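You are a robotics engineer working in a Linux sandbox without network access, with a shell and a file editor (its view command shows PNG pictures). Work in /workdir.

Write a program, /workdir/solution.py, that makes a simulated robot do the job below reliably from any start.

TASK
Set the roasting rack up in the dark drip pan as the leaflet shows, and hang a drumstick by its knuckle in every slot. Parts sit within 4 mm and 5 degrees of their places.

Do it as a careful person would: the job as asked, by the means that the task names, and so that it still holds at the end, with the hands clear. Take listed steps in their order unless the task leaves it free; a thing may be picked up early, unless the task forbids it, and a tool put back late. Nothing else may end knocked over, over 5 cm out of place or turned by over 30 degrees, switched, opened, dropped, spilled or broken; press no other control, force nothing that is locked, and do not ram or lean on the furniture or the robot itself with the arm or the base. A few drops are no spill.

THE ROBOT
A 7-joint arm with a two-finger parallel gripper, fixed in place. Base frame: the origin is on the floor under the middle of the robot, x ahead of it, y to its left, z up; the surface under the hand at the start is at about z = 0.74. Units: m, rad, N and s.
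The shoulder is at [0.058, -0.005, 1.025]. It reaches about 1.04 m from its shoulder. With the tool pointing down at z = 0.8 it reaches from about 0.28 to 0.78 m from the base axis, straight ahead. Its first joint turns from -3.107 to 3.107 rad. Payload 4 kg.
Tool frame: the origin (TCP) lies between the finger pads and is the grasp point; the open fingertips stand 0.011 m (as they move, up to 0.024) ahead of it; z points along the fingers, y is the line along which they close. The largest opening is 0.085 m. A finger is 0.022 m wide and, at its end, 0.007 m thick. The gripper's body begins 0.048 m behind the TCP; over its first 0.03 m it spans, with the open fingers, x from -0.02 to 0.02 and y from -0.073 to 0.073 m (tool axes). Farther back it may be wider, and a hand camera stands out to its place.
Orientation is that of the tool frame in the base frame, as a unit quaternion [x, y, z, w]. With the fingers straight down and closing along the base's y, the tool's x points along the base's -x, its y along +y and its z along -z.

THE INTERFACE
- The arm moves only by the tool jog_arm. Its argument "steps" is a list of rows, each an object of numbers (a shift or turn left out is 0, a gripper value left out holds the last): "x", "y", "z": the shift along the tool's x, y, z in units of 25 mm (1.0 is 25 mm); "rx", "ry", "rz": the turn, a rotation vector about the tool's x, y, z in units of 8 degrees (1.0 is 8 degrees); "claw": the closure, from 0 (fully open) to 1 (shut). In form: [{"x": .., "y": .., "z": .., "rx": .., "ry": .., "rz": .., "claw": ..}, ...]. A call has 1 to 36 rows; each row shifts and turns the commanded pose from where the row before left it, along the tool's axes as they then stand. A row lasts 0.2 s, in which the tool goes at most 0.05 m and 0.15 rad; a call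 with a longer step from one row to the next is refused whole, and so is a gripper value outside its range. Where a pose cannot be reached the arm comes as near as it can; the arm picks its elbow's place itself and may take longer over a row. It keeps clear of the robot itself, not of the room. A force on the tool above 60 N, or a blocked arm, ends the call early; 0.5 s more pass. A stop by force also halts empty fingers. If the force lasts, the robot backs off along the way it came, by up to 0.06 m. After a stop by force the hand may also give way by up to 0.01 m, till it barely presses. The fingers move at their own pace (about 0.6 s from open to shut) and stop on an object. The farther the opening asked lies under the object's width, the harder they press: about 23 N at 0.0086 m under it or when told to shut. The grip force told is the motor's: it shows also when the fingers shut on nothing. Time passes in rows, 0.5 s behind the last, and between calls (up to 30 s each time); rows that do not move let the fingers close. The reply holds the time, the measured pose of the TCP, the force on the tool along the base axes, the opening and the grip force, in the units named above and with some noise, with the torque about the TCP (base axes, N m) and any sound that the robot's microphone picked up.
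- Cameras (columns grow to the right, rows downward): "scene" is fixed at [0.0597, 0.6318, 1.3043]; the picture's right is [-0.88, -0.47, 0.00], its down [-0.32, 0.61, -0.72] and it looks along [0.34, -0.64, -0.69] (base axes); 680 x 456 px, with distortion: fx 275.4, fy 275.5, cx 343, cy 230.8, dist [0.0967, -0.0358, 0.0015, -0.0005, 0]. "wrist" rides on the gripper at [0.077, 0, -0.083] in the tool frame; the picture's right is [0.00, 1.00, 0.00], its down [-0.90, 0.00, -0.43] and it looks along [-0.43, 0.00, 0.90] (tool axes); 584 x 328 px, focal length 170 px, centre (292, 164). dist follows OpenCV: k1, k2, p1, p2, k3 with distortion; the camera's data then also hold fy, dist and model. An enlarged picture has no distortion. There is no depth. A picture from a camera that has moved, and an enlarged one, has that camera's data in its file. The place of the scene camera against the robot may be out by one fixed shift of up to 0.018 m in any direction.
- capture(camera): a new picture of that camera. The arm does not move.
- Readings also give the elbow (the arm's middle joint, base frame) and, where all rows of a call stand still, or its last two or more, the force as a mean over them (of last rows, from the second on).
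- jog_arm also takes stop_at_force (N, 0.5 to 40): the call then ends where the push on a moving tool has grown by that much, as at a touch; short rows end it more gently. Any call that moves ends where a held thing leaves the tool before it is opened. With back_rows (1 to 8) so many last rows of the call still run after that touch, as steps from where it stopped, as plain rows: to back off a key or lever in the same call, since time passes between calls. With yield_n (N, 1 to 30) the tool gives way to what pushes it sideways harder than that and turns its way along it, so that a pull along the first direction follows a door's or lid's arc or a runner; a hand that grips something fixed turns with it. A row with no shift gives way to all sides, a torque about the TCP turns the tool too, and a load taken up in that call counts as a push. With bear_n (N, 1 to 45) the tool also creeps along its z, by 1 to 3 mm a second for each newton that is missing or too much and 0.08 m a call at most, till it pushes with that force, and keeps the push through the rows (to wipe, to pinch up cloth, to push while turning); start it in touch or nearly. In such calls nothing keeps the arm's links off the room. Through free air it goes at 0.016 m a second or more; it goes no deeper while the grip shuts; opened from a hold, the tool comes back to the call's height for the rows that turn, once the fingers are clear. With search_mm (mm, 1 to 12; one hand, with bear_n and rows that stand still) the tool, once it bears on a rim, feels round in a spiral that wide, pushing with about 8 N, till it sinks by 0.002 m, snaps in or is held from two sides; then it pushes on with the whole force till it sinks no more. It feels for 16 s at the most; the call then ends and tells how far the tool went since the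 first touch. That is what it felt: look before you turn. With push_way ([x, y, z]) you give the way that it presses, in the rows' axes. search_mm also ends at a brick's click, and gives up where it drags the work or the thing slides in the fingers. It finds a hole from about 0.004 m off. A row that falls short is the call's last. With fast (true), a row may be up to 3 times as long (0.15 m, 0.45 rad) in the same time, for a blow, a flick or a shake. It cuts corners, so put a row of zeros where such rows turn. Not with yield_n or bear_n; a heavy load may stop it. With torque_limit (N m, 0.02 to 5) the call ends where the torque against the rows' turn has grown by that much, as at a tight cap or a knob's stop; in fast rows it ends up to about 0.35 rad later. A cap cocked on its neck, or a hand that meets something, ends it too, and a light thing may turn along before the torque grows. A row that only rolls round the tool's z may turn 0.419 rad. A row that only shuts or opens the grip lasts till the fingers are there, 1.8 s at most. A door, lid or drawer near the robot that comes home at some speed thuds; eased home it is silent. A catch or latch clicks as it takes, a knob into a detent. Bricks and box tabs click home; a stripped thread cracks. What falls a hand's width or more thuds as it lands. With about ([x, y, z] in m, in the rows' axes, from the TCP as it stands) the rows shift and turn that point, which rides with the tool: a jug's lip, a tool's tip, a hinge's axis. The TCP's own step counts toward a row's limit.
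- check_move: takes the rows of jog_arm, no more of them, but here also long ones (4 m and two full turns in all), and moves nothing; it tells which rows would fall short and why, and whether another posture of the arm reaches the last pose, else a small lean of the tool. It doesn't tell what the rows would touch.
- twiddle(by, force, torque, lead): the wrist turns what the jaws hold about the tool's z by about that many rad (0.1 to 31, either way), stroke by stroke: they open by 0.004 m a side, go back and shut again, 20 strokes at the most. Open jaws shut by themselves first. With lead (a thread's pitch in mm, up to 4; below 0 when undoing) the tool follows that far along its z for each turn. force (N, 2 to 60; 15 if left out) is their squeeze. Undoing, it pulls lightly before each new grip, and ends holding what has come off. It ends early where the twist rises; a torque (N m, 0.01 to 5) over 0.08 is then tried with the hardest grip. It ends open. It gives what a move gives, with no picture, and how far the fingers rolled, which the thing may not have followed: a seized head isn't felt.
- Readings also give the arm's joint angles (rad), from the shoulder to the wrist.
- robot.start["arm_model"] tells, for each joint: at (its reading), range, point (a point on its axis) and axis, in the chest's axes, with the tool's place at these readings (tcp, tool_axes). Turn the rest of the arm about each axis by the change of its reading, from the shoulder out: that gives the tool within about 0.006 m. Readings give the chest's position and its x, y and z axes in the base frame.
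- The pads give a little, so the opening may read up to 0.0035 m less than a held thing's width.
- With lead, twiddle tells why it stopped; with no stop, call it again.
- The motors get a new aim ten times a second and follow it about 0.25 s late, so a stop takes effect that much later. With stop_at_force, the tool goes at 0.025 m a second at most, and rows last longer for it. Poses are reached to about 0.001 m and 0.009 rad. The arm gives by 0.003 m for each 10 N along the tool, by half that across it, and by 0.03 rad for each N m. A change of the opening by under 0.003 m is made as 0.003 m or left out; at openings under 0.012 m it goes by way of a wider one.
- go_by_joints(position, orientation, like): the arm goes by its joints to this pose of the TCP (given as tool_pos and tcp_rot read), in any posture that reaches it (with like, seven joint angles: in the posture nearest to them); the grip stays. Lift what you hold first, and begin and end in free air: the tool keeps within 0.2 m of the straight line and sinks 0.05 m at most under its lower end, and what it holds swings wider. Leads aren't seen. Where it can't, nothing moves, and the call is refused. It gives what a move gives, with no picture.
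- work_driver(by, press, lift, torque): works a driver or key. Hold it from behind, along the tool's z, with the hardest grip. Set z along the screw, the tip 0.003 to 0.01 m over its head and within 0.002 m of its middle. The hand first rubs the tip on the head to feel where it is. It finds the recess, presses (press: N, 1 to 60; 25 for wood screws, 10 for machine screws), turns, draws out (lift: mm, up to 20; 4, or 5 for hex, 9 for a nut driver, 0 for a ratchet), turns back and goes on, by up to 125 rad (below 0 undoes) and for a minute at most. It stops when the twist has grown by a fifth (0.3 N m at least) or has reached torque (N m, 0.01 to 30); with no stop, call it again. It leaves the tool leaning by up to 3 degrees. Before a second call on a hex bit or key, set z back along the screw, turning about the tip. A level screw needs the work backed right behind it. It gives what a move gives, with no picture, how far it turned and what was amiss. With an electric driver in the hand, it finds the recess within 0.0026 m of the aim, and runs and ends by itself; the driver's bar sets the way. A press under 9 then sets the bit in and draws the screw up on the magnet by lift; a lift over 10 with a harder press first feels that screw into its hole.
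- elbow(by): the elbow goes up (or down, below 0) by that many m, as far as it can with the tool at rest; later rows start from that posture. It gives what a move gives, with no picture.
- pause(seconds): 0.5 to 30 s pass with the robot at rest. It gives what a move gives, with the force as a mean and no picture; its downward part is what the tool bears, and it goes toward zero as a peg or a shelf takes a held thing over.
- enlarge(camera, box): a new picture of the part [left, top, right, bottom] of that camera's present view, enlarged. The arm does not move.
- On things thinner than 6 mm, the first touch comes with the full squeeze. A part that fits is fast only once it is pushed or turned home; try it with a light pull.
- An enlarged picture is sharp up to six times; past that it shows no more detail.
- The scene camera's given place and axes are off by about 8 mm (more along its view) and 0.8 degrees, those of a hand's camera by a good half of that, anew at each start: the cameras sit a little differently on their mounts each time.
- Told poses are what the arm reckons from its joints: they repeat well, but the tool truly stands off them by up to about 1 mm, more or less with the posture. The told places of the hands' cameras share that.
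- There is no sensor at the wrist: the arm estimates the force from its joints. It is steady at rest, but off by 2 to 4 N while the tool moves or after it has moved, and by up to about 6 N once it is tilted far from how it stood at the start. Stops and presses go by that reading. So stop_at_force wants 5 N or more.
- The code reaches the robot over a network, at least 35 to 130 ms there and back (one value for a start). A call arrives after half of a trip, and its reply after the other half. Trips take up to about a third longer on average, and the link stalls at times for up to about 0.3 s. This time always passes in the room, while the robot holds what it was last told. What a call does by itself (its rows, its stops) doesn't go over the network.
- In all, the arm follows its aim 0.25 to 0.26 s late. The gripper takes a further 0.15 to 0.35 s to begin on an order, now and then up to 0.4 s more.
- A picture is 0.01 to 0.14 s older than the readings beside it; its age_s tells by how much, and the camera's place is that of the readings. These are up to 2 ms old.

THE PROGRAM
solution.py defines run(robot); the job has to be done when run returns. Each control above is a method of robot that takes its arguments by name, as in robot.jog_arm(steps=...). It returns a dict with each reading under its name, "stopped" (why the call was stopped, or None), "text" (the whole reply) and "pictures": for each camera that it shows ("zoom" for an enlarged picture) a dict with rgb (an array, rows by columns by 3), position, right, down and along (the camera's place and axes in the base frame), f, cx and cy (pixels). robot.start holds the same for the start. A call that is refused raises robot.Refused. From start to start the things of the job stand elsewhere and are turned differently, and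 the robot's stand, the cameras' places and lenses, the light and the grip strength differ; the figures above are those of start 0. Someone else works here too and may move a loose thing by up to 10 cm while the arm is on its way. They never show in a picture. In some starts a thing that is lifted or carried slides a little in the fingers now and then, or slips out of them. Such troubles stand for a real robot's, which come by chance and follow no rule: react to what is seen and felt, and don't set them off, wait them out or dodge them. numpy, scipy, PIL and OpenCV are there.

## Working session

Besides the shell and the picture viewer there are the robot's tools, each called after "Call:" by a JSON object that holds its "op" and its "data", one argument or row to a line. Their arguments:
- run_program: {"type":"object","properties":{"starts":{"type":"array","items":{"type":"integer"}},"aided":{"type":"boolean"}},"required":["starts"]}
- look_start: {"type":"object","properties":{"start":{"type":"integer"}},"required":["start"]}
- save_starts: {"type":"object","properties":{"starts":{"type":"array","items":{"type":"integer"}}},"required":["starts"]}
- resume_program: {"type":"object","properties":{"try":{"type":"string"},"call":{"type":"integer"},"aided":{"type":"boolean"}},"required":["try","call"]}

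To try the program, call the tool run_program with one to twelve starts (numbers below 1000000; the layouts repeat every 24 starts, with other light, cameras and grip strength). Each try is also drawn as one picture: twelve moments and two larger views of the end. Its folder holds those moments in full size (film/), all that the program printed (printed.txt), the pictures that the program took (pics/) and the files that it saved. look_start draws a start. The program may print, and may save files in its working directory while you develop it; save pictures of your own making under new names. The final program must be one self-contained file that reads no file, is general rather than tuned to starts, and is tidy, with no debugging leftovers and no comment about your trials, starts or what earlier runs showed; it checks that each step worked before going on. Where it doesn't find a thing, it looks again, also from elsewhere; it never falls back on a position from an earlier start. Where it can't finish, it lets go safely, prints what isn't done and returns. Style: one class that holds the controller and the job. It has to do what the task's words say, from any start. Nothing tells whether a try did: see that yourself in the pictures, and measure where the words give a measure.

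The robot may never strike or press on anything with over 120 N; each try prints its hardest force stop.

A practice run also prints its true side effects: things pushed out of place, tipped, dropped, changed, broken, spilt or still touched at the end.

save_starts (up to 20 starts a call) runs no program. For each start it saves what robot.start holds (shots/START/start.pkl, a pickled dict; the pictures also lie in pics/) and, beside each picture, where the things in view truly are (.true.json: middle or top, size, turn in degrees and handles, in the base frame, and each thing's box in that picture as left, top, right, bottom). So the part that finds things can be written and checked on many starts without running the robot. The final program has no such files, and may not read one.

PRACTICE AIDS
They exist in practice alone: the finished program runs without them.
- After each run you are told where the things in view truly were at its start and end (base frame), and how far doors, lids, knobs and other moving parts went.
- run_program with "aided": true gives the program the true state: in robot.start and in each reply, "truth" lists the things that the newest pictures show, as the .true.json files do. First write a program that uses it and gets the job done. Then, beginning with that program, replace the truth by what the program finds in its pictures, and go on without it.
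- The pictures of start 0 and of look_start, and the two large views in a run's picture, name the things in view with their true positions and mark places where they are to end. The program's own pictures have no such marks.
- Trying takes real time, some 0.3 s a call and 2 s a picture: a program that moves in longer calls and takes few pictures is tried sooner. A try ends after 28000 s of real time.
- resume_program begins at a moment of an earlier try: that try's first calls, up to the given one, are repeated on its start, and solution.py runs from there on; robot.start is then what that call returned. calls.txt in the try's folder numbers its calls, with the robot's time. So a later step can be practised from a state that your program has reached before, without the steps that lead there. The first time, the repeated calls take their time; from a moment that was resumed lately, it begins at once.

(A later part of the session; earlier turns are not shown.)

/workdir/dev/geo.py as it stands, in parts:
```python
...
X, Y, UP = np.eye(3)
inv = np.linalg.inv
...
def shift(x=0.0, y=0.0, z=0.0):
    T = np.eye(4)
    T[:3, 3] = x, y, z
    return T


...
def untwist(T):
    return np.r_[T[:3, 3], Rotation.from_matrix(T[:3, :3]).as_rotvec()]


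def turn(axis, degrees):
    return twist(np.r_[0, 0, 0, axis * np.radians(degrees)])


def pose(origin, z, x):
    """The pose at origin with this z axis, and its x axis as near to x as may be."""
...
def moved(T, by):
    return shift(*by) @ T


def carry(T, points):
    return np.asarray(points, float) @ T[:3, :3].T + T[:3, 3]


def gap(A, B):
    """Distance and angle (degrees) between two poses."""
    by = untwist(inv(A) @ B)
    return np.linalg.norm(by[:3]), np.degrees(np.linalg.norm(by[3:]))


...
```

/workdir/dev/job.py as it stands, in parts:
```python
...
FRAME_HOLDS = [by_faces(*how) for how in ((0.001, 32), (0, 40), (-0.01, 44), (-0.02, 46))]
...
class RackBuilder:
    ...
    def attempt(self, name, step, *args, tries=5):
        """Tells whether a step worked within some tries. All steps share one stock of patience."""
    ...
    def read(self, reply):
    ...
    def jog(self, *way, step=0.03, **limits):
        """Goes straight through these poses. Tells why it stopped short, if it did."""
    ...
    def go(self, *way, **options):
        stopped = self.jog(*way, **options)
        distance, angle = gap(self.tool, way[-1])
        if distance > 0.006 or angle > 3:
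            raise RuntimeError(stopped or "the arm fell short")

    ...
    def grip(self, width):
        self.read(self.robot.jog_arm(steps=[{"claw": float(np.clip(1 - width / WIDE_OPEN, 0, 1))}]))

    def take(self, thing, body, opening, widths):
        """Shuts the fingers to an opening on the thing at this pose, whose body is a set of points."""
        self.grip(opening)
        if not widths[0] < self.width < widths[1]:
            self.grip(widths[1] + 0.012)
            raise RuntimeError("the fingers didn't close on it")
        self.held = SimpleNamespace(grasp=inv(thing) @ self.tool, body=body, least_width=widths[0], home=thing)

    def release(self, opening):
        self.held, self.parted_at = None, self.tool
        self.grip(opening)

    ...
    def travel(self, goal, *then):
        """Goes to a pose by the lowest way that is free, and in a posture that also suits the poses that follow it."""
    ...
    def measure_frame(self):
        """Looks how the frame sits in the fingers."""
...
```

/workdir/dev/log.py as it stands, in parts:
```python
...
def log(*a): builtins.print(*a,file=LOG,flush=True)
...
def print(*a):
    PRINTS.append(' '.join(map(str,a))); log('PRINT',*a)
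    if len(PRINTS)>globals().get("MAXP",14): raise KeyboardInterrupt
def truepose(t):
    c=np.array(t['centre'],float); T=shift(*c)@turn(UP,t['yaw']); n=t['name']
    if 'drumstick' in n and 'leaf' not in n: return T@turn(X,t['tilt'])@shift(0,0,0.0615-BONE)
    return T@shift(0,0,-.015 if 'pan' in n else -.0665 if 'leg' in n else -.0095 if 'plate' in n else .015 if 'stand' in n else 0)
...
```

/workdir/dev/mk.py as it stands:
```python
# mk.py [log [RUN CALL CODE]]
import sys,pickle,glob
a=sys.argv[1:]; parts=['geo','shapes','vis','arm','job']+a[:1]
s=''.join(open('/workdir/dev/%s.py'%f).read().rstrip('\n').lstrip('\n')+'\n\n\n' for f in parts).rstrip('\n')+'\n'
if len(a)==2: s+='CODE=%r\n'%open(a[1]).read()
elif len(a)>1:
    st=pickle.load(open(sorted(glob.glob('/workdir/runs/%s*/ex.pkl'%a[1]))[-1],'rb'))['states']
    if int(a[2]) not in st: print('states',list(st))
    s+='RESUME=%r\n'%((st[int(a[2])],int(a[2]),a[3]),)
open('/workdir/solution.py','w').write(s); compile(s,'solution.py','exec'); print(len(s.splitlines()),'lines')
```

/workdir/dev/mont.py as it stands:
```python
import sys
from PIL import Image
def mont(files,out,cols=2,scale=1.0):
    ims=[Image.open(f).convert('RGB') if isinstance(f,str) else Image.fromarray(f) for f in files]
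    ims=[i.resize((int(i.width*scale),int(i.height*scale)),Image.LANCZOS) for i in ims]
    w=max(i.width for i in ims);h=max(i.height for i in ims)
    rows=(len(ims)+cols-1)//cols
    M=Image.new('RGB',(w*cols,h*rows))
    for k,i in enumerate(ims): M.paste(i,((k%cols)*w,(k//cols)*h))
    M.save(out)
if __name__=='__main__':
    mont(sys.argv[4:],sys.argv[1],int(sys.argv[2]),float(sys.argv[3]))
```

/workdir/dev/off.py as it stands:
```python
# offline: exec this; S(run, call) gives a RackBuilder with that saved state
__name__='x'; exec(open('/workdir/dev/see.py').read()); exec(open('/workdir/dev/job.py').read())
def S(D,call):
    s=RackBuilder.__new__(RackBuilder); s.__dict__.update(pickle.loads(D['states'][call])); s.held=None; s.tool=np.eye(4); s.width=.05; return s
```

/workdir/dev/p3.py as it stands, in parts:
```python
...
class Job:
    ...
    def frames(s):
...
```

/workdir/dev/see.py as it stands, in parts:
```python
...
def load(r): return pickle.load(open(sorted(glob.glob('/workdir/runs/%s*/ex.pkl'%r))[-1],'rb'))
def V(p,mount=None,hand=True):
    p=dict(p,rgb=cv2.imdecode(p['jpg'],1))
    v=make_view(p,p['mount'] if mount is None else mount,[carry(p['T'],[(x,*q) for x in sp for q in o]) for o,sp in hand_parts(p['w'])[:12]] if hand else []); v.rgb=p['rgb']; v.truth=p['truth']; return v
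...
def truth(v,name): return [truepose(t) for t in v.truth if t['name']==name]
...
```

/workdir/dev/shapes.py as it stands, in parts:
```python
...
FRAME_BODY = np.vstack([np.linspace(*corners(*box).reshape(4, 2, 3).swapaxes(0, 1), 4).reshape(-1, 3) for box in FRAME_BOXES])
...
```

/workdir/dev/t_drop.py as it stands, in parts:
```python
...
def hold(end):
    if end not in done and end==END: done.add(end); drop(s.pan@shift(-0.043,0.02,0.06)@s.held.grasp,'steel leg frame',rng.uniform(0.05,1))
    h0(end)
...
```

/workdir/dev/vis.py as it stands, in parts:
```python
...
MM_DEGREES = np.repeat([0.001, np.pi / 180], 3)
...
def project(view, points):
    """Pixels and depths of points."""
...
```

```bash
cd /workdir && head -c 9000 runs/039_start81/log.txt; ls runs/039_start81/pics | head -60
```

```text
survey [] t=0 call=0
    fit - RIM search_pan 0.48 [570.4 238.3 752. ] 
    fit 0 RIM search_pan 0.81 [-3.4  4.4  0.   0.   0.  -0.5] 
    fit 1 RIM survey 4.00 [-3.4  3.2  0.   0.   0.  -0.5] [ 0.  -0.1  0.2 -0.1  0.   0. ]
    fit 7 RIM survey 20.00 [-0.6 -0.3  0.   0.   0.  -0.1] [ 3.1  2.4  1.8 -0.2  0.1 -0.4]
    fit 7 RIM survey 20.00 [-0.6 -0.3  0.1  0.   0.  -0.1] [-0.1  0.1  0.1  0.   0.   0. ]
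    sticks 3 4 true 8 [426, 414, 421, 418, 1, 1, 1, 1]
    sticks 8 8 true 8 [1, 1, 1, 0, 1, 1, 1, 1]
set_frame [1.0] t=28 call=16
pick_frame [1.0] t=28 call=16
    fit 9 STAND spot_stand 0.79 [-0.4 -0.4  0.1  0.   0.   0.1] 
    fit 9 FRAME fit_frame 0.80 [-0.5  1.4 -0.4  1.9  0.  -0.1] 
    fit 9 FRAME fit_frame 0.75 [-0.5  2.  -0.4  2.   0.   0. ] 
    hold 0 [350.  70.   5.]
    fit 10 STAND spot_stand 0.89 [-0.1 -1.   0.1  0.   0.  -0.1] 
    fit 10 FRAME fit_frame 0.79 [-0.1  1.1 -0.4  1.9 -0.   0. ] 
    fit 10 FRAME fit_frame 0.64 [-0.4  1.3 -0.4  1.5  0.  -0.3] 
    took w 6.7 F 25.2
seat_frame [1.0] t=56 call=25
    fit 11 FRAME_END measure_frame 0.81 [ 0.9 -0.5 -0.3 -0.   0.7 -0.3] 
    fit 12 RIM hold_over_pan 0.81 [-0.7 -0.4  0.1  0.   0.  -0.1] 
    fit 13 RIM spot_pan 0.92 [-0.2  0.5  0.1  0.   0.  -0.1] 
    fit 13 RIM spot_pan 4.00 [-0.6  0.   0.1  0.   0.  -0.1] 
    fit 13 FRAME fit_frame 0.64 [-0.2  1.7 -0.4  1.  -0.  -0.2] 
    fit 13 FRAME fit_frame 0.34 [  -1.1 -242.3   -0.4   -1.8    0.    -0.1] 
set_frame [-1.0] t=76 call=39
pick_frame [-1.0] t=76 call=39
    fit 14 STAND spot_stand 0.91 [-0.1 -0.4  0.1  0.   0.  -0.1] 
    fit 14 FRAME fit_frame 0.27 [-0.1 82.2 -0.4 -0.7  0.  -0.1] 
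    fit 14 FRAME fit_frame 0.76 [-0.2  2.  -0.4  2.  -0.  -0.1] 
    hold 0 [350. -11.   5.]
    fit 15 STAND spot_stand 0.92 [-0.2 -1.2  0.1  0.   0.  -0.1] 
    fit 15 FRAME fit_frame 0.16 [ 0.  81.3 -0.4  0.  -0.  -0.1] 
    fit 15 FRAME fit_frame 0.80 [-0.4  1.4 -0.4  1.9 -0.  -0. ] 
    took w 6.7 F 25.8
seat_frame [-1.0] t=94 call=48
    fit 16 FRAME_END measure_frame 0.92 [-3.5 -0.7 19.7 -0.2 -0.4 -0.2] 
    fit 17 RIM hold_over_pan 0.77 [-0.6 -0.5  0.1  0.   0.  -0.2] 
    STOP 104.5 stopped in row 5: the force on the tool changed by as much as was asked; the commanded pose now lies on the row's line, as far along as the tool got 
    fit 18 FRAME_END measure_frame 0.61 [-13.5  -1.9  -2.    0.    3.8  -0.1] 
    fit 19 RIM hold_over_pan 0.90 [-0.7 -0.2  0.1  0.   0.  -0.1] 
    STOP 114.0 stopped in row 8: the force on the tool changed by as much as was asked; the commanded pose now lies on the row's line, as far along as the tool got 
    MOVED steel leg frame [0.21, -0.144, 0.028] -61.0 90
    fit 20 RIM spot_pan 0.93 [-0.3  0.4  0.1  0.   0.  -0. ] 
    fit 20 RIM spot_pan 4.00 [-0.6 -0.1  0.1  0.   0.  -0.1] 
    fit 20 FRAME fit_frame 0.64 [-0.4  1.6 -0.4  1.  -0.  -0.1] 
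    fit 20 FRAME fit_frame 0.34 [  -0.9 -242.3   -0.4   -1.9    0.    -0.1] 
    fit 21 RIM spot_pan 0.93 [-0.3  0.1  0.1  0.   0.  -0.1] 
    fit 21 RIM spot_pan 4.00 [-0.3 -0.2  0.1  0.   0.  -0.1] 
    fit 21 FRAME fit_frame 0.90 [ 0.1  1.5 -0.4  1.2 -0.  -0.2] 
    fit 21 FRAME fit_frame 0.29 [  -0.3 -242.5   -0.4    0.1   -0.    -0.1] 
    fit 22 RIM spot_pan 0.93 [-0.4 -0.   0.1  0.   0.  -0.1] 
    fit 22 RIM spot_pan 3.00 [-0.8 -0.   0.1  0.   0.  -0.1] 
    fit 22 FRAME fit_frame 0.74 [-0.6  1.9 -0.4  1.6 -0.  -0.2] 
    fit 22 FRAME fit_frame 0.53 [  -1.1 -241.9   -0.4    0.4   -0.    -0.2] 
    fit 23 RIM spot_pan 0.94 [-0.3  0.5  0.1  0.   0.  -0.1] 
    fit 23 RIM spot_pan 4.00 [-0.5 -0.2  0.1  0.   0.  -0.2] 
    fit 23 FRAME fit_frame 0.58 [ 0.2  1.7 -0.4  1.2 -0.  -0.2] 
    fit 23 FRAME fit_frame 0.33 [  -0.7 -242.3   -0.4    1.5   -0.    -0.1] 
PRINT Trouble with the near frame: the pan or a frame in it isn't in sight
recover [] t=129 call=73
    fit 24 RIM spot_pan 0.95 [-0.3  0.4  0.1  0.   0.  -0.1] 
    fit 24 RIM spot_pan 4.00 [-0.6 -0.   0.1  0.   0.  -0.1] 
    fit 24 FRAME fit_frame 0.71 [-0.3  1.7 -0.4  1.  -0.  -0.1] 
    fit 24 FRAME fit_frame 0.37 [  -1.  -242.3   -0.4   -1.8    0.    -0.1] 
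set_frame [-1.0] t=131 call=75
pick_frame [-1.0] t=131 call=75
    fit 25 STAND spot_stand 0.89 [-0.  -0.8  0.1  0.   0.  -0.1] 
    fit 25 FRAME fit_frame 0.26 [349.9 -51.8   0.6  -0.6   0.   -0.1] 
    fit 25 FRAME fit_frame 0.35 [ 349.9 -132.     0.6    0.6   -0.    -0.2] 
    fit 26 STAND spot_stand 0.84 [ 0.  -0.5  0.1  0.   0.  -0.2] 
    fit 26 FRAME fit_frame 0.23 [350.2 -51.6   0.6  -0.8   0.   -0.2] 
    fit 26 FRAME fit_frame 0.33 [ 349.9 -131.7    0.6   -1.7    0.    -0.2] 
    fit 27 STAND spot_stand 0.86 [-0.2 -0.9  0.1  0.   0.   0.1] 
    fit 27 FRAME fit_frame 0.17 [349.9 -52.1   0.6  -3.1  -0.    0. ] 
    fit 27 FRAME fit_frame 0.23 [ 349.9 -132.2    0.6   -2.2   -0.     0.1] 
    fit 28 STAND spot_stand 0.78 [-0.2 -0.2  0.1  0.   0.   0.1] 
    fit 28 FRAME fit_frame 0.38 [349.6 -51.6   0.6  -1.1  -0.    0.2] 
    fit 28 FRAME fit_frame 0.31 [ 349.8 -131.4    0.6   -0.3   -0.     0.1] 
    fit 29 BARE_FRAME find_fallen_frame 0.60 [ 395.2 -107.4   13.6  -68.6  -68.6   69.1] 
    sticks 29 8 true 8 [1, 1, 1, 0, 1, 0, 0, 0]
    fit 30 BARE_FRAME find_fallen_frame 0.60 [ -43.2 -157.3    5.1   90.1   -0.9    1.7] 
    sticks 30 8 true 8 [1, 1, 1, 0, 1, 0, 2, 0]
    MOVED steel leg frame [0.21, -0.123, 0.028] -72.0 90
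    fit 31 BARE_FRAME find_fallen_frame 0.65 [  25.  -176.    55.9  117.4  -17.3   20.2] 
    sticks 31 8 true 8 [0, 0, 0, 0, 1, 0, 0, 0]
    MOVED steel leg frame [0.209, -0.097, 0.028] -80.0 90
    fit 32 BARE_FRAME find_fallen_frame 0.66 [ -41.1 -162.3  -29.2   65.7    1.8   -2. ] 
    sticks 32 8 true 8 [1, 0, 0, 0, 1, 1, 0, 0]
    MOVED steel leg frame [0.213, -0.073, 0.028] -84.0 90
    fit 33 BARE_FRAME find_fallen_frame 0.49 [ 389.2 -107.2   32.1   47.2  -78.8  -48.4] 
    sticks 33 8 true 8 [1, 0, 0, 0, 2, 1, 0, 1]
    MOVED steel leg frame [0.217, -0.055, 0.028] -85.0 90
    fit 34 BARE_FRAME find_fallen_frame 0.53 [ 212.5 -129.3  -23.9  -43.3  -44.1   80. ] 
    sticks 34 8 true 8 [1, 0, 0, 0, 2, 1, 0, 1]
    MOVED steel leg frame [0.216, -0.032, 0.028] -89.0 90
    fit 35 BARE_FRAME find_fallen_frame 0.57 [ 323.3 -130.9   48.8  -93.1  -18.4  -20.1] 
    sticks 35 8 true 8 [1, 0, 0, 0, 1, 0, 0, 0]
    MOVED steel leg frame [0.218, -0.007, 0.028] -93.0 90
    fit 36 BARE_FRAME find_fallen_frame 0.56 [-155.3 -410.5   22.6 -104.8    3.7    1.4] 
    sticks 36 8 true 8 [0, 1, 0, 0, 1, 0, 1, 0]
    fit 37 BARE_FRAME find_fallen_frame 0.63 [ 64.  179.3   2.7  63.7 -63.6 -65.2] 
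    sticks 37 8 true 8 [0, 1, 1, 1, 1, 0, 1, 0]
    fit 38 BARE_FRAME find_fallen_frame 0.63 [ 344.2 -411.8   20.5  -89.6   -3.3   -2. ] 
    sticks 38 8 true 8 [0, 0, 0, 0, 1, 1, 0, 0]
    fit 39 BARE_FRAME find_fallen_frame 0.55 [ 186.7 -134.8  -16.6   64.    54.7   68.2] 
    sticks 39 8 true 8 [0, 0, 0, 0, 1, 1, 0, 0]
PRINT Trouble with the near frame: no frame is in reach
recover [] t=246 call=105
    fit 40 RIM spot_pan 0.94 [-0.5  0.3  0.1  0.   0.  -0.1] 
    fit 40 RIM spot_pan 4.00 [-0.9 -0.1  0.1  0.   0.  -0.2] 
    fit 40 FRAME fit_frame 0.62 [-0.5  1.7 -0.4  1.3 -0.  -0.2] 
    fit 40 FRAME fit_frame 0.33 [  -1.2 -242.3   -0.4   -1.7    0.    -0.1] 
set_frame [-1.0] t=255 call=107
pick_frame [-1.0] t=255 call=107
    fit 41 STAND spot_stand 0.89 [-0.1 -0.5  0.1  0.   0.  -0.1] 
    fit 41 FRAME fit_frame 0.26 [349.9 -51.5   0.6  -0.6   0.   -0.1] 
    fit 41 FRAME fit_frame 0.33 [ 349.8 -132.     0.6   -2.5    0.     0.1] 
    fit 42 STAND spot_stand 0.84 [ 0.1 -0.4  0.1  0.   0.  -0.1] 
    fit 42 FRAME fit_frame 0.22 [350.2 -51.8   0.6  -1.1   0.   -0.1] 
    fit 42 FRAME fit_frame 0.32 [ 350.  -131.7    0.6   -1.9    0.    -0.1] 
    fit 43 STAND spot_stand 0.86 [-0.3 -1.1  0.1  0.   0.   0.2] 
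    fit 43 FRAME fit_frame 0.17 [349.6 -52.1   0.6   1.7   0.    0.2] 
    fit 43 FRAME fit_frame 0.22 [ 350.  -132.4    0.6   -2.2   -0.     0.2] 
    fit 44 STAND spot_stand 0.78 [-0.  -0.6  0.1  0.   0.   0. ] 
    fit 44 FRAME fit_frame 0.39 [349.9 -51.8   0.6  -1.   -0.    0. ] 
    fit 44 FRAME fit_frame 0.32 [ 350.  -131.7    0.6   -0.4   -0.     0. ] 
    fit 45 BARE_FRAME find_fallen_frame 0.61 [ 395.3 -107.3   13.7  -68.7  -68.7   69.1] 
    sticks 45 8 true 8 [1, 0, 0, 0, 1, 1, 0, 0]
    fit 46 BARE_FRAME find_fallen_frame 0.62 [ 37.8 135.9  -2.7 -80.    1.2  -0. ] 
    sticks 46 8 true 8 [1, 0, 0, 0, 1, 1, 2, 0]
    fit 47 BARE_FRAME find_fallen_frame 0.64 [  36.  -164.5   22.8   97.8    0.6    0. ] 
    sticks 47 8 true 8 [0, 1, 0, 0, 1, 0, 0, 0]
    fit 48 BARE_FRAME find_fallen_frame 0.65 [ -41.2 -162.3  -28.6   64.7    2.1   -2. ] 
    sticks 48 8 true 8 [0, 1, 0, 0, 1, 1, 1, 0]
    fit 49 BARE_FRAME find_fallen_frame 0.45 [170.3 -69.1  18.7  53.2  73.4  60.7] 
    sticks 49 8 true 8 [0, 1, 0, 0, 2, 1, 0, 1]
    fit 50 BARE_FRAME find_fallen_frame 0.51 [ 212.5 -129.6  -24.4  -43.7  -43.9   80.6] 
    sticks 50 8 true 8 [0, 1, 0, 0, 1, 0, 0, 1]
    fit 51 BARE_FRAME find_fallen_frame 0.54 [ 323.5 -130000_scene.json
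000_scene.png
000_wrist.json
000_wrist.png
001_scene.json
001_scene.png
004_wrist.json
004_wrist.png
005_zoom.json
005_zoom.png
007_zoom.json
007_zoom.png
008_wrist.json
008_wrist.png
011_zoom.json
011_zoom.png
014_zoom.json
014_zoom.png
017_zoom.json
017_zoom.png
019_zoom.json
019_zoom.png
020_wrist.json
020_wrist.png
023_wrist.json
023_wrist.png
027_zoom.json
027_zoom.png
039_zoom.json
039_zoom.png
040_wrist.json
040_wrist.png
050_zoom.json
050_zoom.png
052_wrist.json
052_wrist.png
056_zoom.json
056_zoom.png
066_zoom.json
066_zoom.png
067_wrist.json
067_wrist.png
074_zoom.json
074_zoom.png
075_wrist.json
075_wrist.png
084_zoom.json
084_zoom.png
086_zoom.json
086_zoom.png
089_zoom.json
089_zoom.png
091_zoom.json
091_zoom.png
094_zoom.json
094_zoom.png
096_wrist.json
096_wrist.png
099_wrist.json
099_wrist.png
```

```bash
cd /workdir && python dev/see.py 039_start81 2 1.5 11 16 17 18 19 20 && python - <<'E'
exec(open('/workdir/dev/off.py').read())
D=load('039_start81')
for k in (11,12,15,16,17,18,19,20):
    p=D['pics'][k]; v=V(p)
    for T in truth(v,'steel leg frame'):
        if gap(T,p['T'])[0]<.2:
            print(k,p['who'],p['w'],[ (t['centre'],t['yaw'],t['tilt']) for t in v.truth if t['name']=='steel leg frame'], np.round(p['T'][:3,3],4), carry(inv(T),p['T'][:3,3])*1000)
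E
sed -n 45,70p runs/039_start81/calls.txt | cut -c1-260
```

```text
11 measure_frame 0.0067 [([0.791, -0.024, 0.824], -45.0, 2), ([0.536, 0.278, 0.877], -45.0, 0)] [0.54 0.28 0.92] [  1.7    0.14 111.6 ]
12 hold_over_pan 0.0067 [([0.791, -0.024, 0.824], -45.0, 2), ([0.536, 0.278, 0.878], -45.0, 0)] [0.54 0.28 0.92] [  1.7    0.14 110.6 ]
15 pick_frame 0.034 [([0.791, -0.024, 0.824], -45.0, 2), ([0.638, 0.318, 0.823], -45.0, 1)] [0.77 0.   0.93] [-36.27   2.33 169.2 ]
16 measure_frame 0.0067 [([0.539, 0.276, 0.845], -45.0, 5), ([0.638, 0.318, 0.823], -45.0, 1)] [0.54 0.28 0.92] [ -2.19  -0.21 144.4 ]
16 measure_frame 0.0067 [([0.539, 0.276, 0.845], -45.0, 5), ([0.638, 0.318, 0.823], -45.0, 1)] [0.54 0.28 0.92] [-42.5  -99.91 166.4 ]
17 hold_over_pan 0.0067 [([0.539, 0.276, 0.845], -45.0, 5), ([0.638, 0.318, 0.823], -45.0, 1)] [0.54 0.28 0.92] [ -2.19  -0.21 144.4 ]
17 hold_over_pan 0.0067 [([0.539, 0.276, 0.845], -45.0, 5), ([0.638, 0.318, 0.823], -45.0, 1)] [0.54 0.28 0.92] [-42.5  -99.91 166.4 ]
18 measure_frame 0.007 [([0.542, 0.275, 0.859], -45.0, 7), ([0.638, 0.318, 0.823], -45.0, 1)] [0.54 0.28 0.94] [ -3.54  -2.12 144.1 ]
19 hold_over_pan 0.007 [([0.542, 0.275, 0.859], -45.0, 7), ([0.638, 0.318, 0.823], -45.0, 1)] [0.54 0.28 0.94] [ -3.54  -2.12 144.1 ]
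45 89.1 s jog_arm
46 91.6 s jog_arm
47 92.8 s jog_arm
48 93.9 s jog_arm
49 95.0 s go_by_joints
50 97.9 s go_by_joints
51 98.7 s go_by_joints
52 98.8 s enlarge
53 99.6 s capture
54 102.2 s jog_arm
55 103.0 s jog_arm
56 104.5 s jog_arm
57 105.5 s jog_arm
58 108.3 s go_by_joints
59 108.4 s enlarge
60 109.1 s capture
61 110.9 s jog_arm
62 111.7 s jog_arm
63 114.0 s jog_arm
64 115.2 s jog_arm
65 116.8 s jog_arm
66 120.2 s go_by_joints
67 120.2 s enlarge
68 122.9 s go_by_joints
69 123.0 s enlarge
70 126.5 s go_by_joints
```

View /workdir/m1.png

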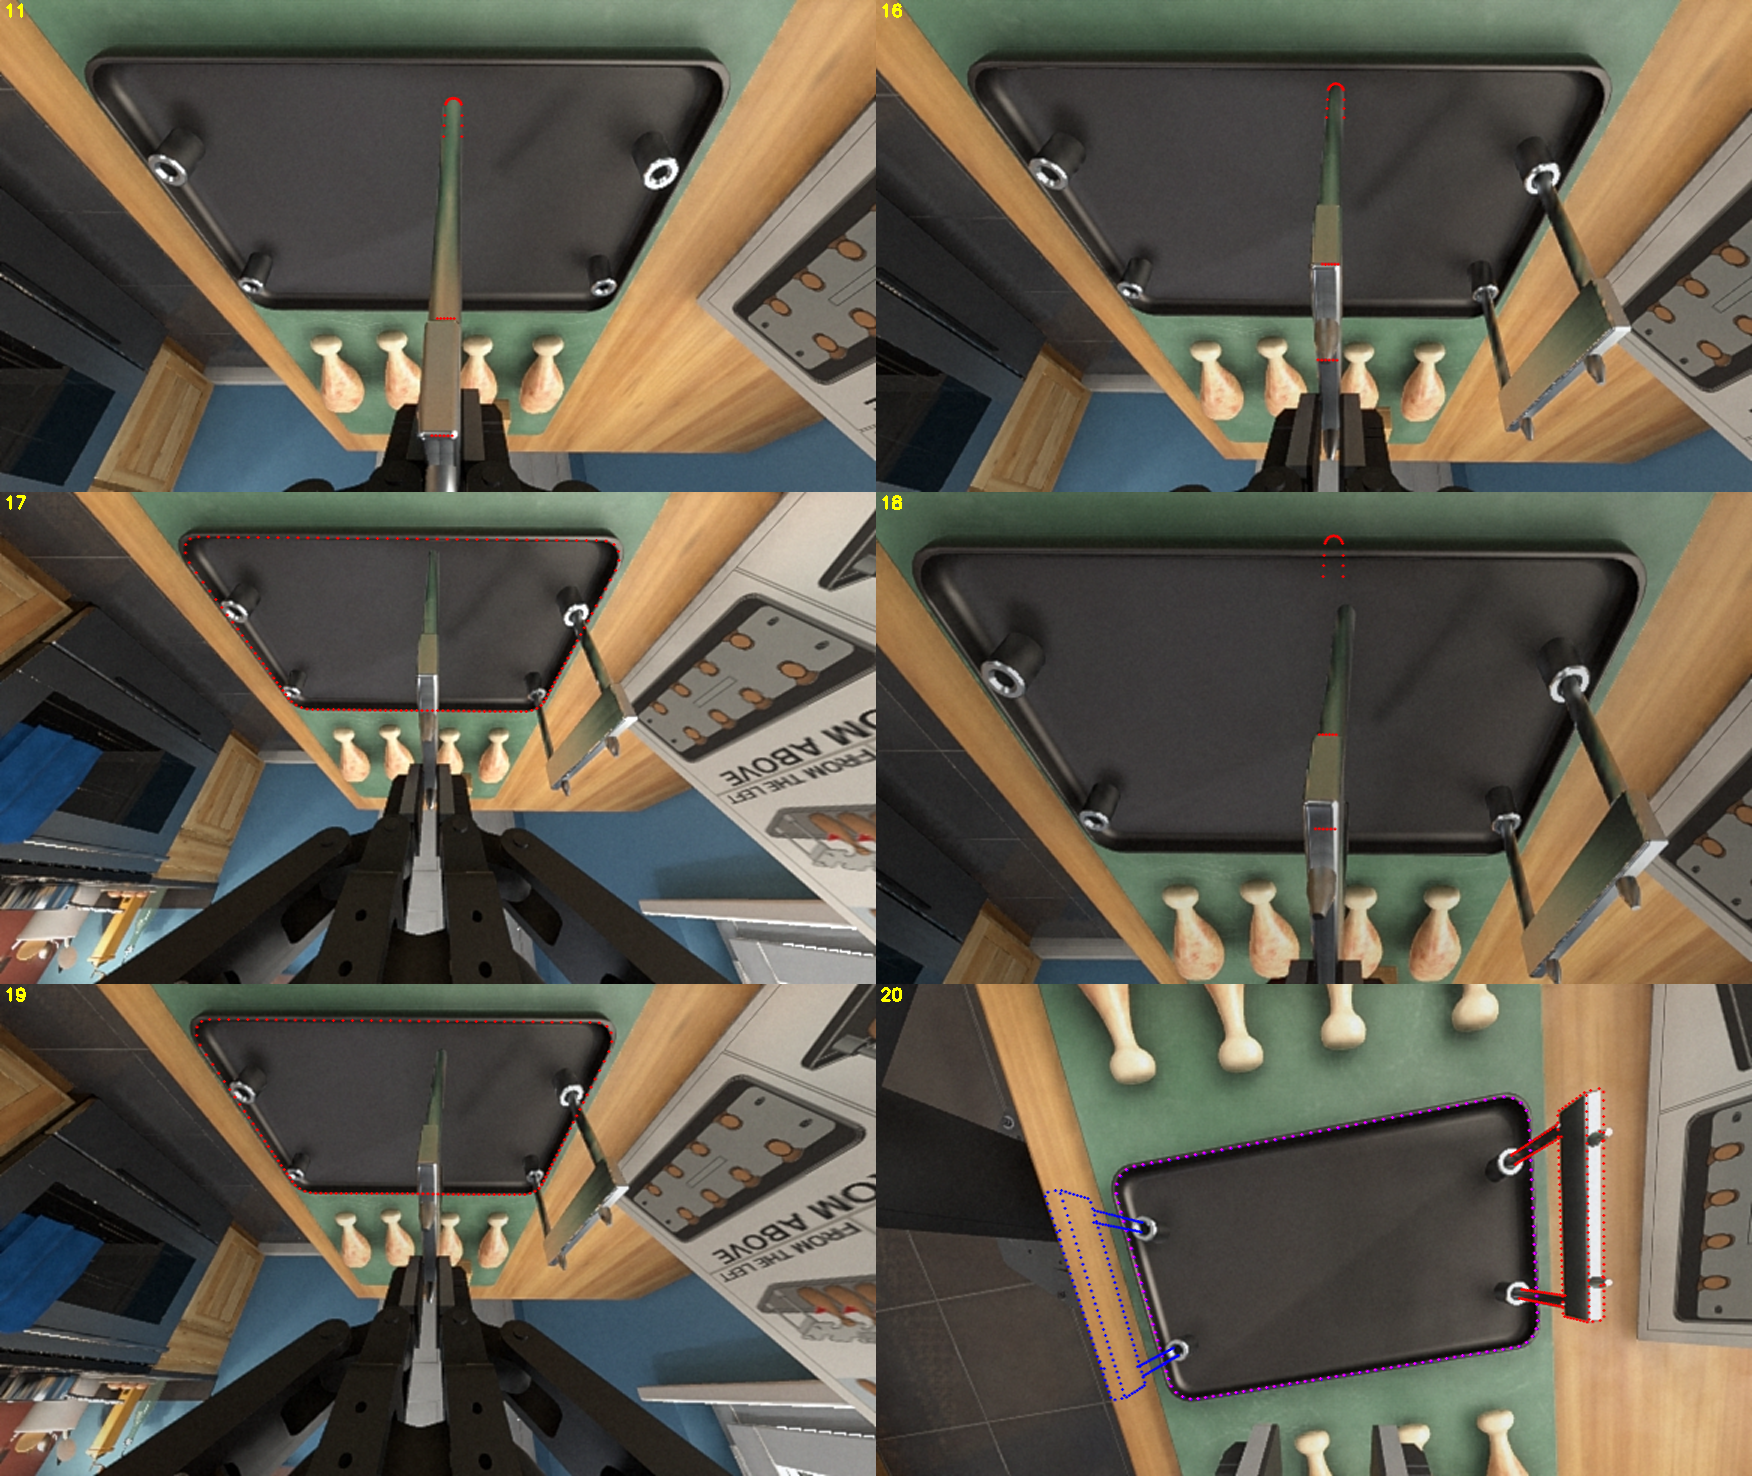

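```bash
cd /workdir && cat > dev/fm0.py <<'E'
exec(open('/workdir/dev/off.py').read())
out=[]
for f in sorted(glob.glob('/workdir/runs/*/ex.pkl')):
    try: D=pickle.load(open(f,'rb'))
    except Exception: continue
    if not isinstance(D,dict) or 'pics' not in D: continue
    for k,p in enumerate(D['pics']):
        if isinstance(p,dict) and p.get('who')=='measure_frame' and p.get('truth'):
            ts=[t for t in p['truth'] if t['name']=='steel leg frame']
            if not ts: continue
            t=min(ts,key=lambda t:np.linalg.norm(t['centre']-p['T'][:3,3]))
            out.append((f.split('/')[-2],k,p,t))
pickle.dump(out,open('/workdir/dev/fm.pkl','wb'))
for n,k,p,t in out:
    q=carry(inv(truepose(t)),p['T'][:3,3])*1000
    if abs(q[2]-111)>3 or t['tilt']>1 or p['w']>.015: print(n,k,p['w'],q.round(0),t['tilt'],round(np.degrees(np.arccos(-p['T'][2,2]))))
print(len(out))
E
python dev/fm0.py
```

```text
021_start0 10 0.0068 [ -1.  -0. 112.] 3 32
021_start0 14 0.0068 [ -1.   0. 113.] 4 32
021_start4 24 0.0068 [ -1.  -0. 114.] 4 32
022_start0 14 0.0068 [  1.   0. 143.] 1 32
022_start0 15 0.0072 [  1.  -1. 143.] 2 32
025_start25 31 0.0068 [  5.   0. 110.] 3 29
025_start25 44 0.0239 [-10.  18. 110.] 3 90
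025_start27 11 0.0236 [ -1.  -6. 110.] 1 90
025_start27 13 0.0236 [ -1.  -4. 111.] 0 89
025_start27 15 0.0236 [ -0.  -4. 110.] 1 90
025_start27 17 0.0236 [ -1.  -3. 110.] 1 90
025_start27 19 0.0239 [ -1.  -4. 110.] 1 90
025_start27 21 0.0239 [ -1.  -3. 110.] 2 90
025_start27 49 0.0236 [ -1.  -8. 110.] 2 90
025_start27 51 0.0236 [ -0.  -7. 110.] 0 90
025_start27 53 0.0236 [  0.  -6. 110.] 0 90
025_start34 28 0.0242 [  5. -12. 110.] 2 90
025_start34 31 0.0242 [  5. -12. 110.] 1 89
025_start34 33 0.0242 [  5. -11. 110.] 0 89
026_start27 11 0.0236 [  0.  -8. 109.] 2 90
026_start30 35 0.0067 [ -1.   0. 111.] 2 32
028_start30 21 0.0241 [ 13. -23. 110.] 0 90
028_start30 23 0.0241 [ 12. -21. 111.] 1 90
028_start30 25 0.0241 [ 11. -21. 110.] 2 90
029_start35 11 0.0236 [ -1.  -3. 110.] 1 90
029_start35 16 0.0068 [  1.   1. 142.] 1 40
037_start51 11 0.024 [ -1.  -6. 110.] 2 90
037_start59 11 0.024 [  0.  -8. 110.] 2 90
037_start72 11 0.0069 [  1.   0. 112.] 2 32
037_start72 29 0.0239 [ -6.  19. 111.] 1 90
037_start72 32 0.0239 [-10.  23. 110.] 1 90
039_start75 11 0.0237 [  1.  -1. 111.] 0 90
039_start75 14 0.0237 [  0.  -1. 110.] 1 90
039_start81 16 0.0067 [ -2.  -0. 144.] 5 32
039_start81 18 0.007 [ -4.  -2. 144.] 7 32
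039_start82 11 0.0067 [ -1.  -1. 114.] 3 32
039_start83 11 0.024 [ -1.  -8. 110.] 2 90
132
```

```bash
cd /workdir && cat > dev/fm1.py <<'E'
exec(open('/workdir/dev/off.py').read())
A=pickle.load(open('/workdir/dev/fm.pkl','rb'))
ims=[]
for n,k,p,t in A:
    if (n,k) in(('022_start0',14),('029_start35',16),('039_start81',16),('039_start81',18),('039_start82',11),('025_start25',31),('021_start4',24),('037_start72',11)):
        v=V(p); T=truepose(t); c=project(v,carry(T,(-.045,0,.08)))[0]; x0=int(np.clip(c[0]-45,0,490))
        print(n,k,carry(inv(T),v.pose[:3,3])*1000,v.f)
        ims.append(cv2.resize(v.rgb[:,x0:x0+90],None,fx=2.5,fy=2.5,interpolation=cv2.INTER_CUBIC))
mont(ims,'/workdir/m1.png',8,1)
E
python dev/fm1.py
```

```text
021_start4 24 [-103.25   -3.71  144.18] 249.2
022_start0 14 [-108.87   -1.29  171.56] 247.4
025_start25 31 [-100.98    6.09  150.47] 262.9
029_start35 16 [-113.31    3.06  160.46] 229.6
037_start72 11 [-104.96    1.76  141.54] 239.2
039_start81 16 [-108.79    2.62  175.07] 245.7
039_start81 18 [-109.7     0.71  175.96] 292.4
039_start82 11 [-112.6    -1.17  141.25] 235.3
```

View /workdir/m1.png

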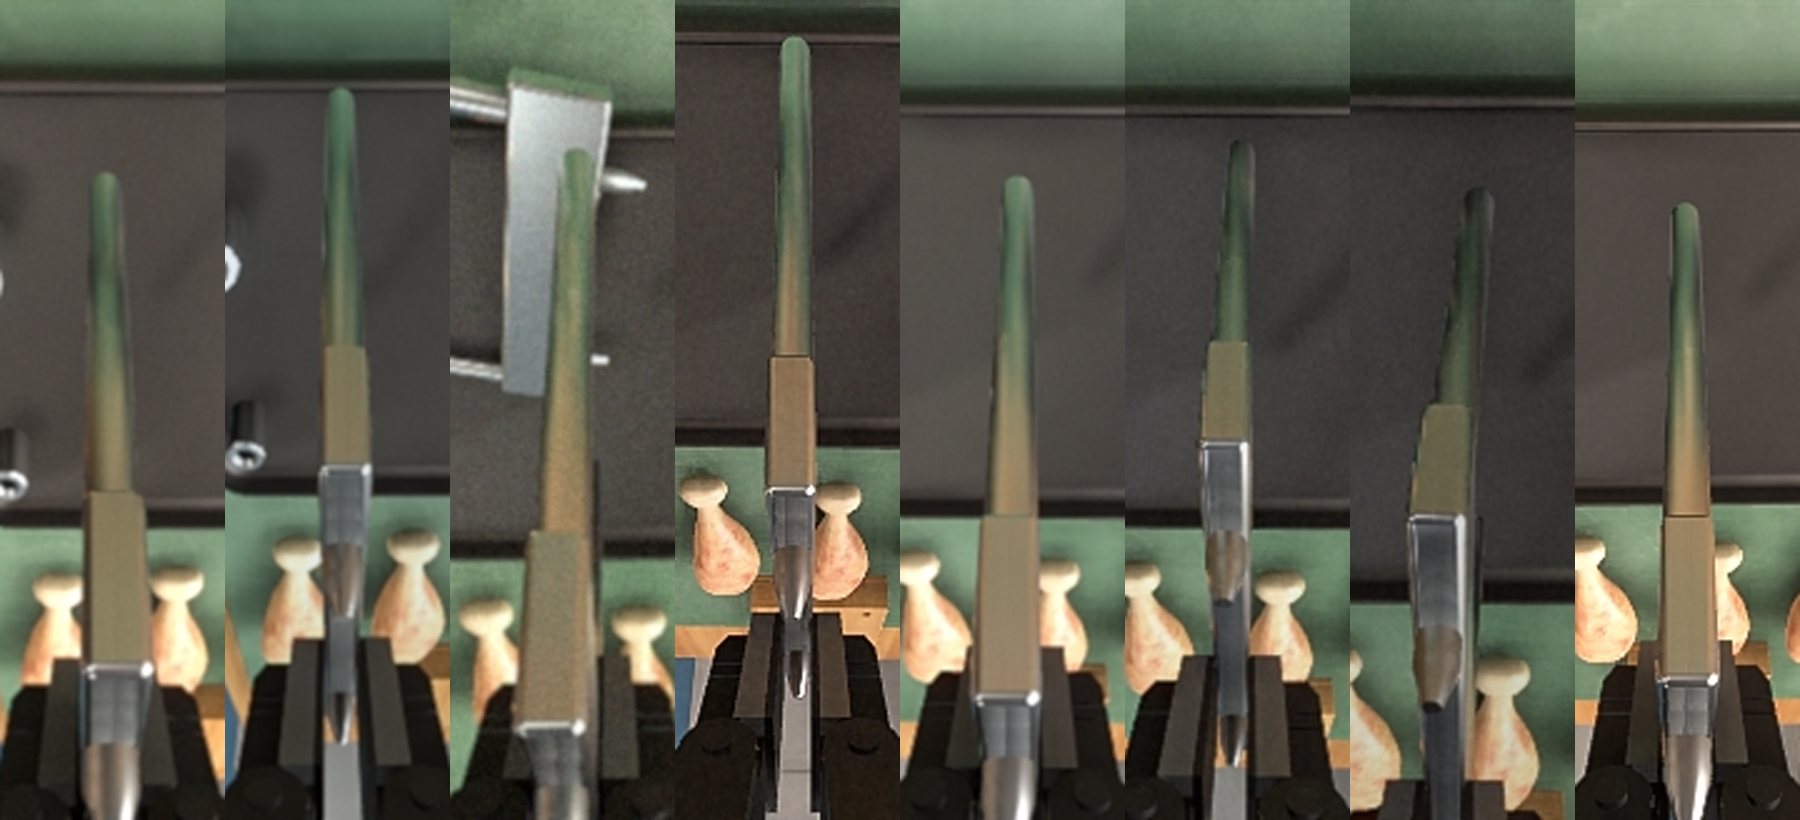

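```bash
cd /workdir && cat > dev/t_slide.py <<'E'
rng=np.random.default_rng(int(s.robot.start['pictures']['wrist']['rgb'].sum()))
s.attempt("pan", s.survey); s.attempt("far", s.set_frame, 1); s.attempt("near", s.set_frame, -1)
for i in range(8):
    end=(1,-1)[i%2]; drop=rng.choice([rng.uniform(0,.03),rng.uniform(.02,.031)]); pitch=rng.uniform(-4,4)*(1+drop/.02)
    frame=s.pan@shift(0,end*.122,.004); hold=FRAME_HOLDS[rng.choice([0,0,1])]
    true=shift(0,0,.11)@turn(Y,-pitch)@shift(0,0,drop-.11)@hold.grasp
    g=frame@true; s.grip(.034); s.travel(g@shift(0,0,-.07),g); s.go(g); s.take(frame,FRAME_BODY,0,hold.widths); s.frames.pop(end)
    s.go(moved(s.tool,.045*UP)); s.held.grasp=hold.grasp
    log('INJECT drop %.0f pitch %.1f'%(drop*1000,pitch))
    over=s.pan@shift(0,0,.06)@shift(-.043,.02)@s.held.grasp
    s.travel(over); s.measure_frame(); s.pics[-1]['true']=s.tool@inv(true); log('  err',untwist(true@inv(s.held.grasp))/MM_DEGREES)
    s.held.grasp=true; down=frame@true; s.travel(moved(down,.045*UP),down); s.go(moved(down,.032*UP)); s.jog(moved(down,-.002*UP),step=.005,stop_at_force=8)
    s.release(.03); s.frames[end]=inv(s.pan)@frame; s.go(s.tool@shift(0,0,-.07))
print('OK')
E
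python dev/mk.py log dev/t_slide.py
```

```text
1566 lines
```

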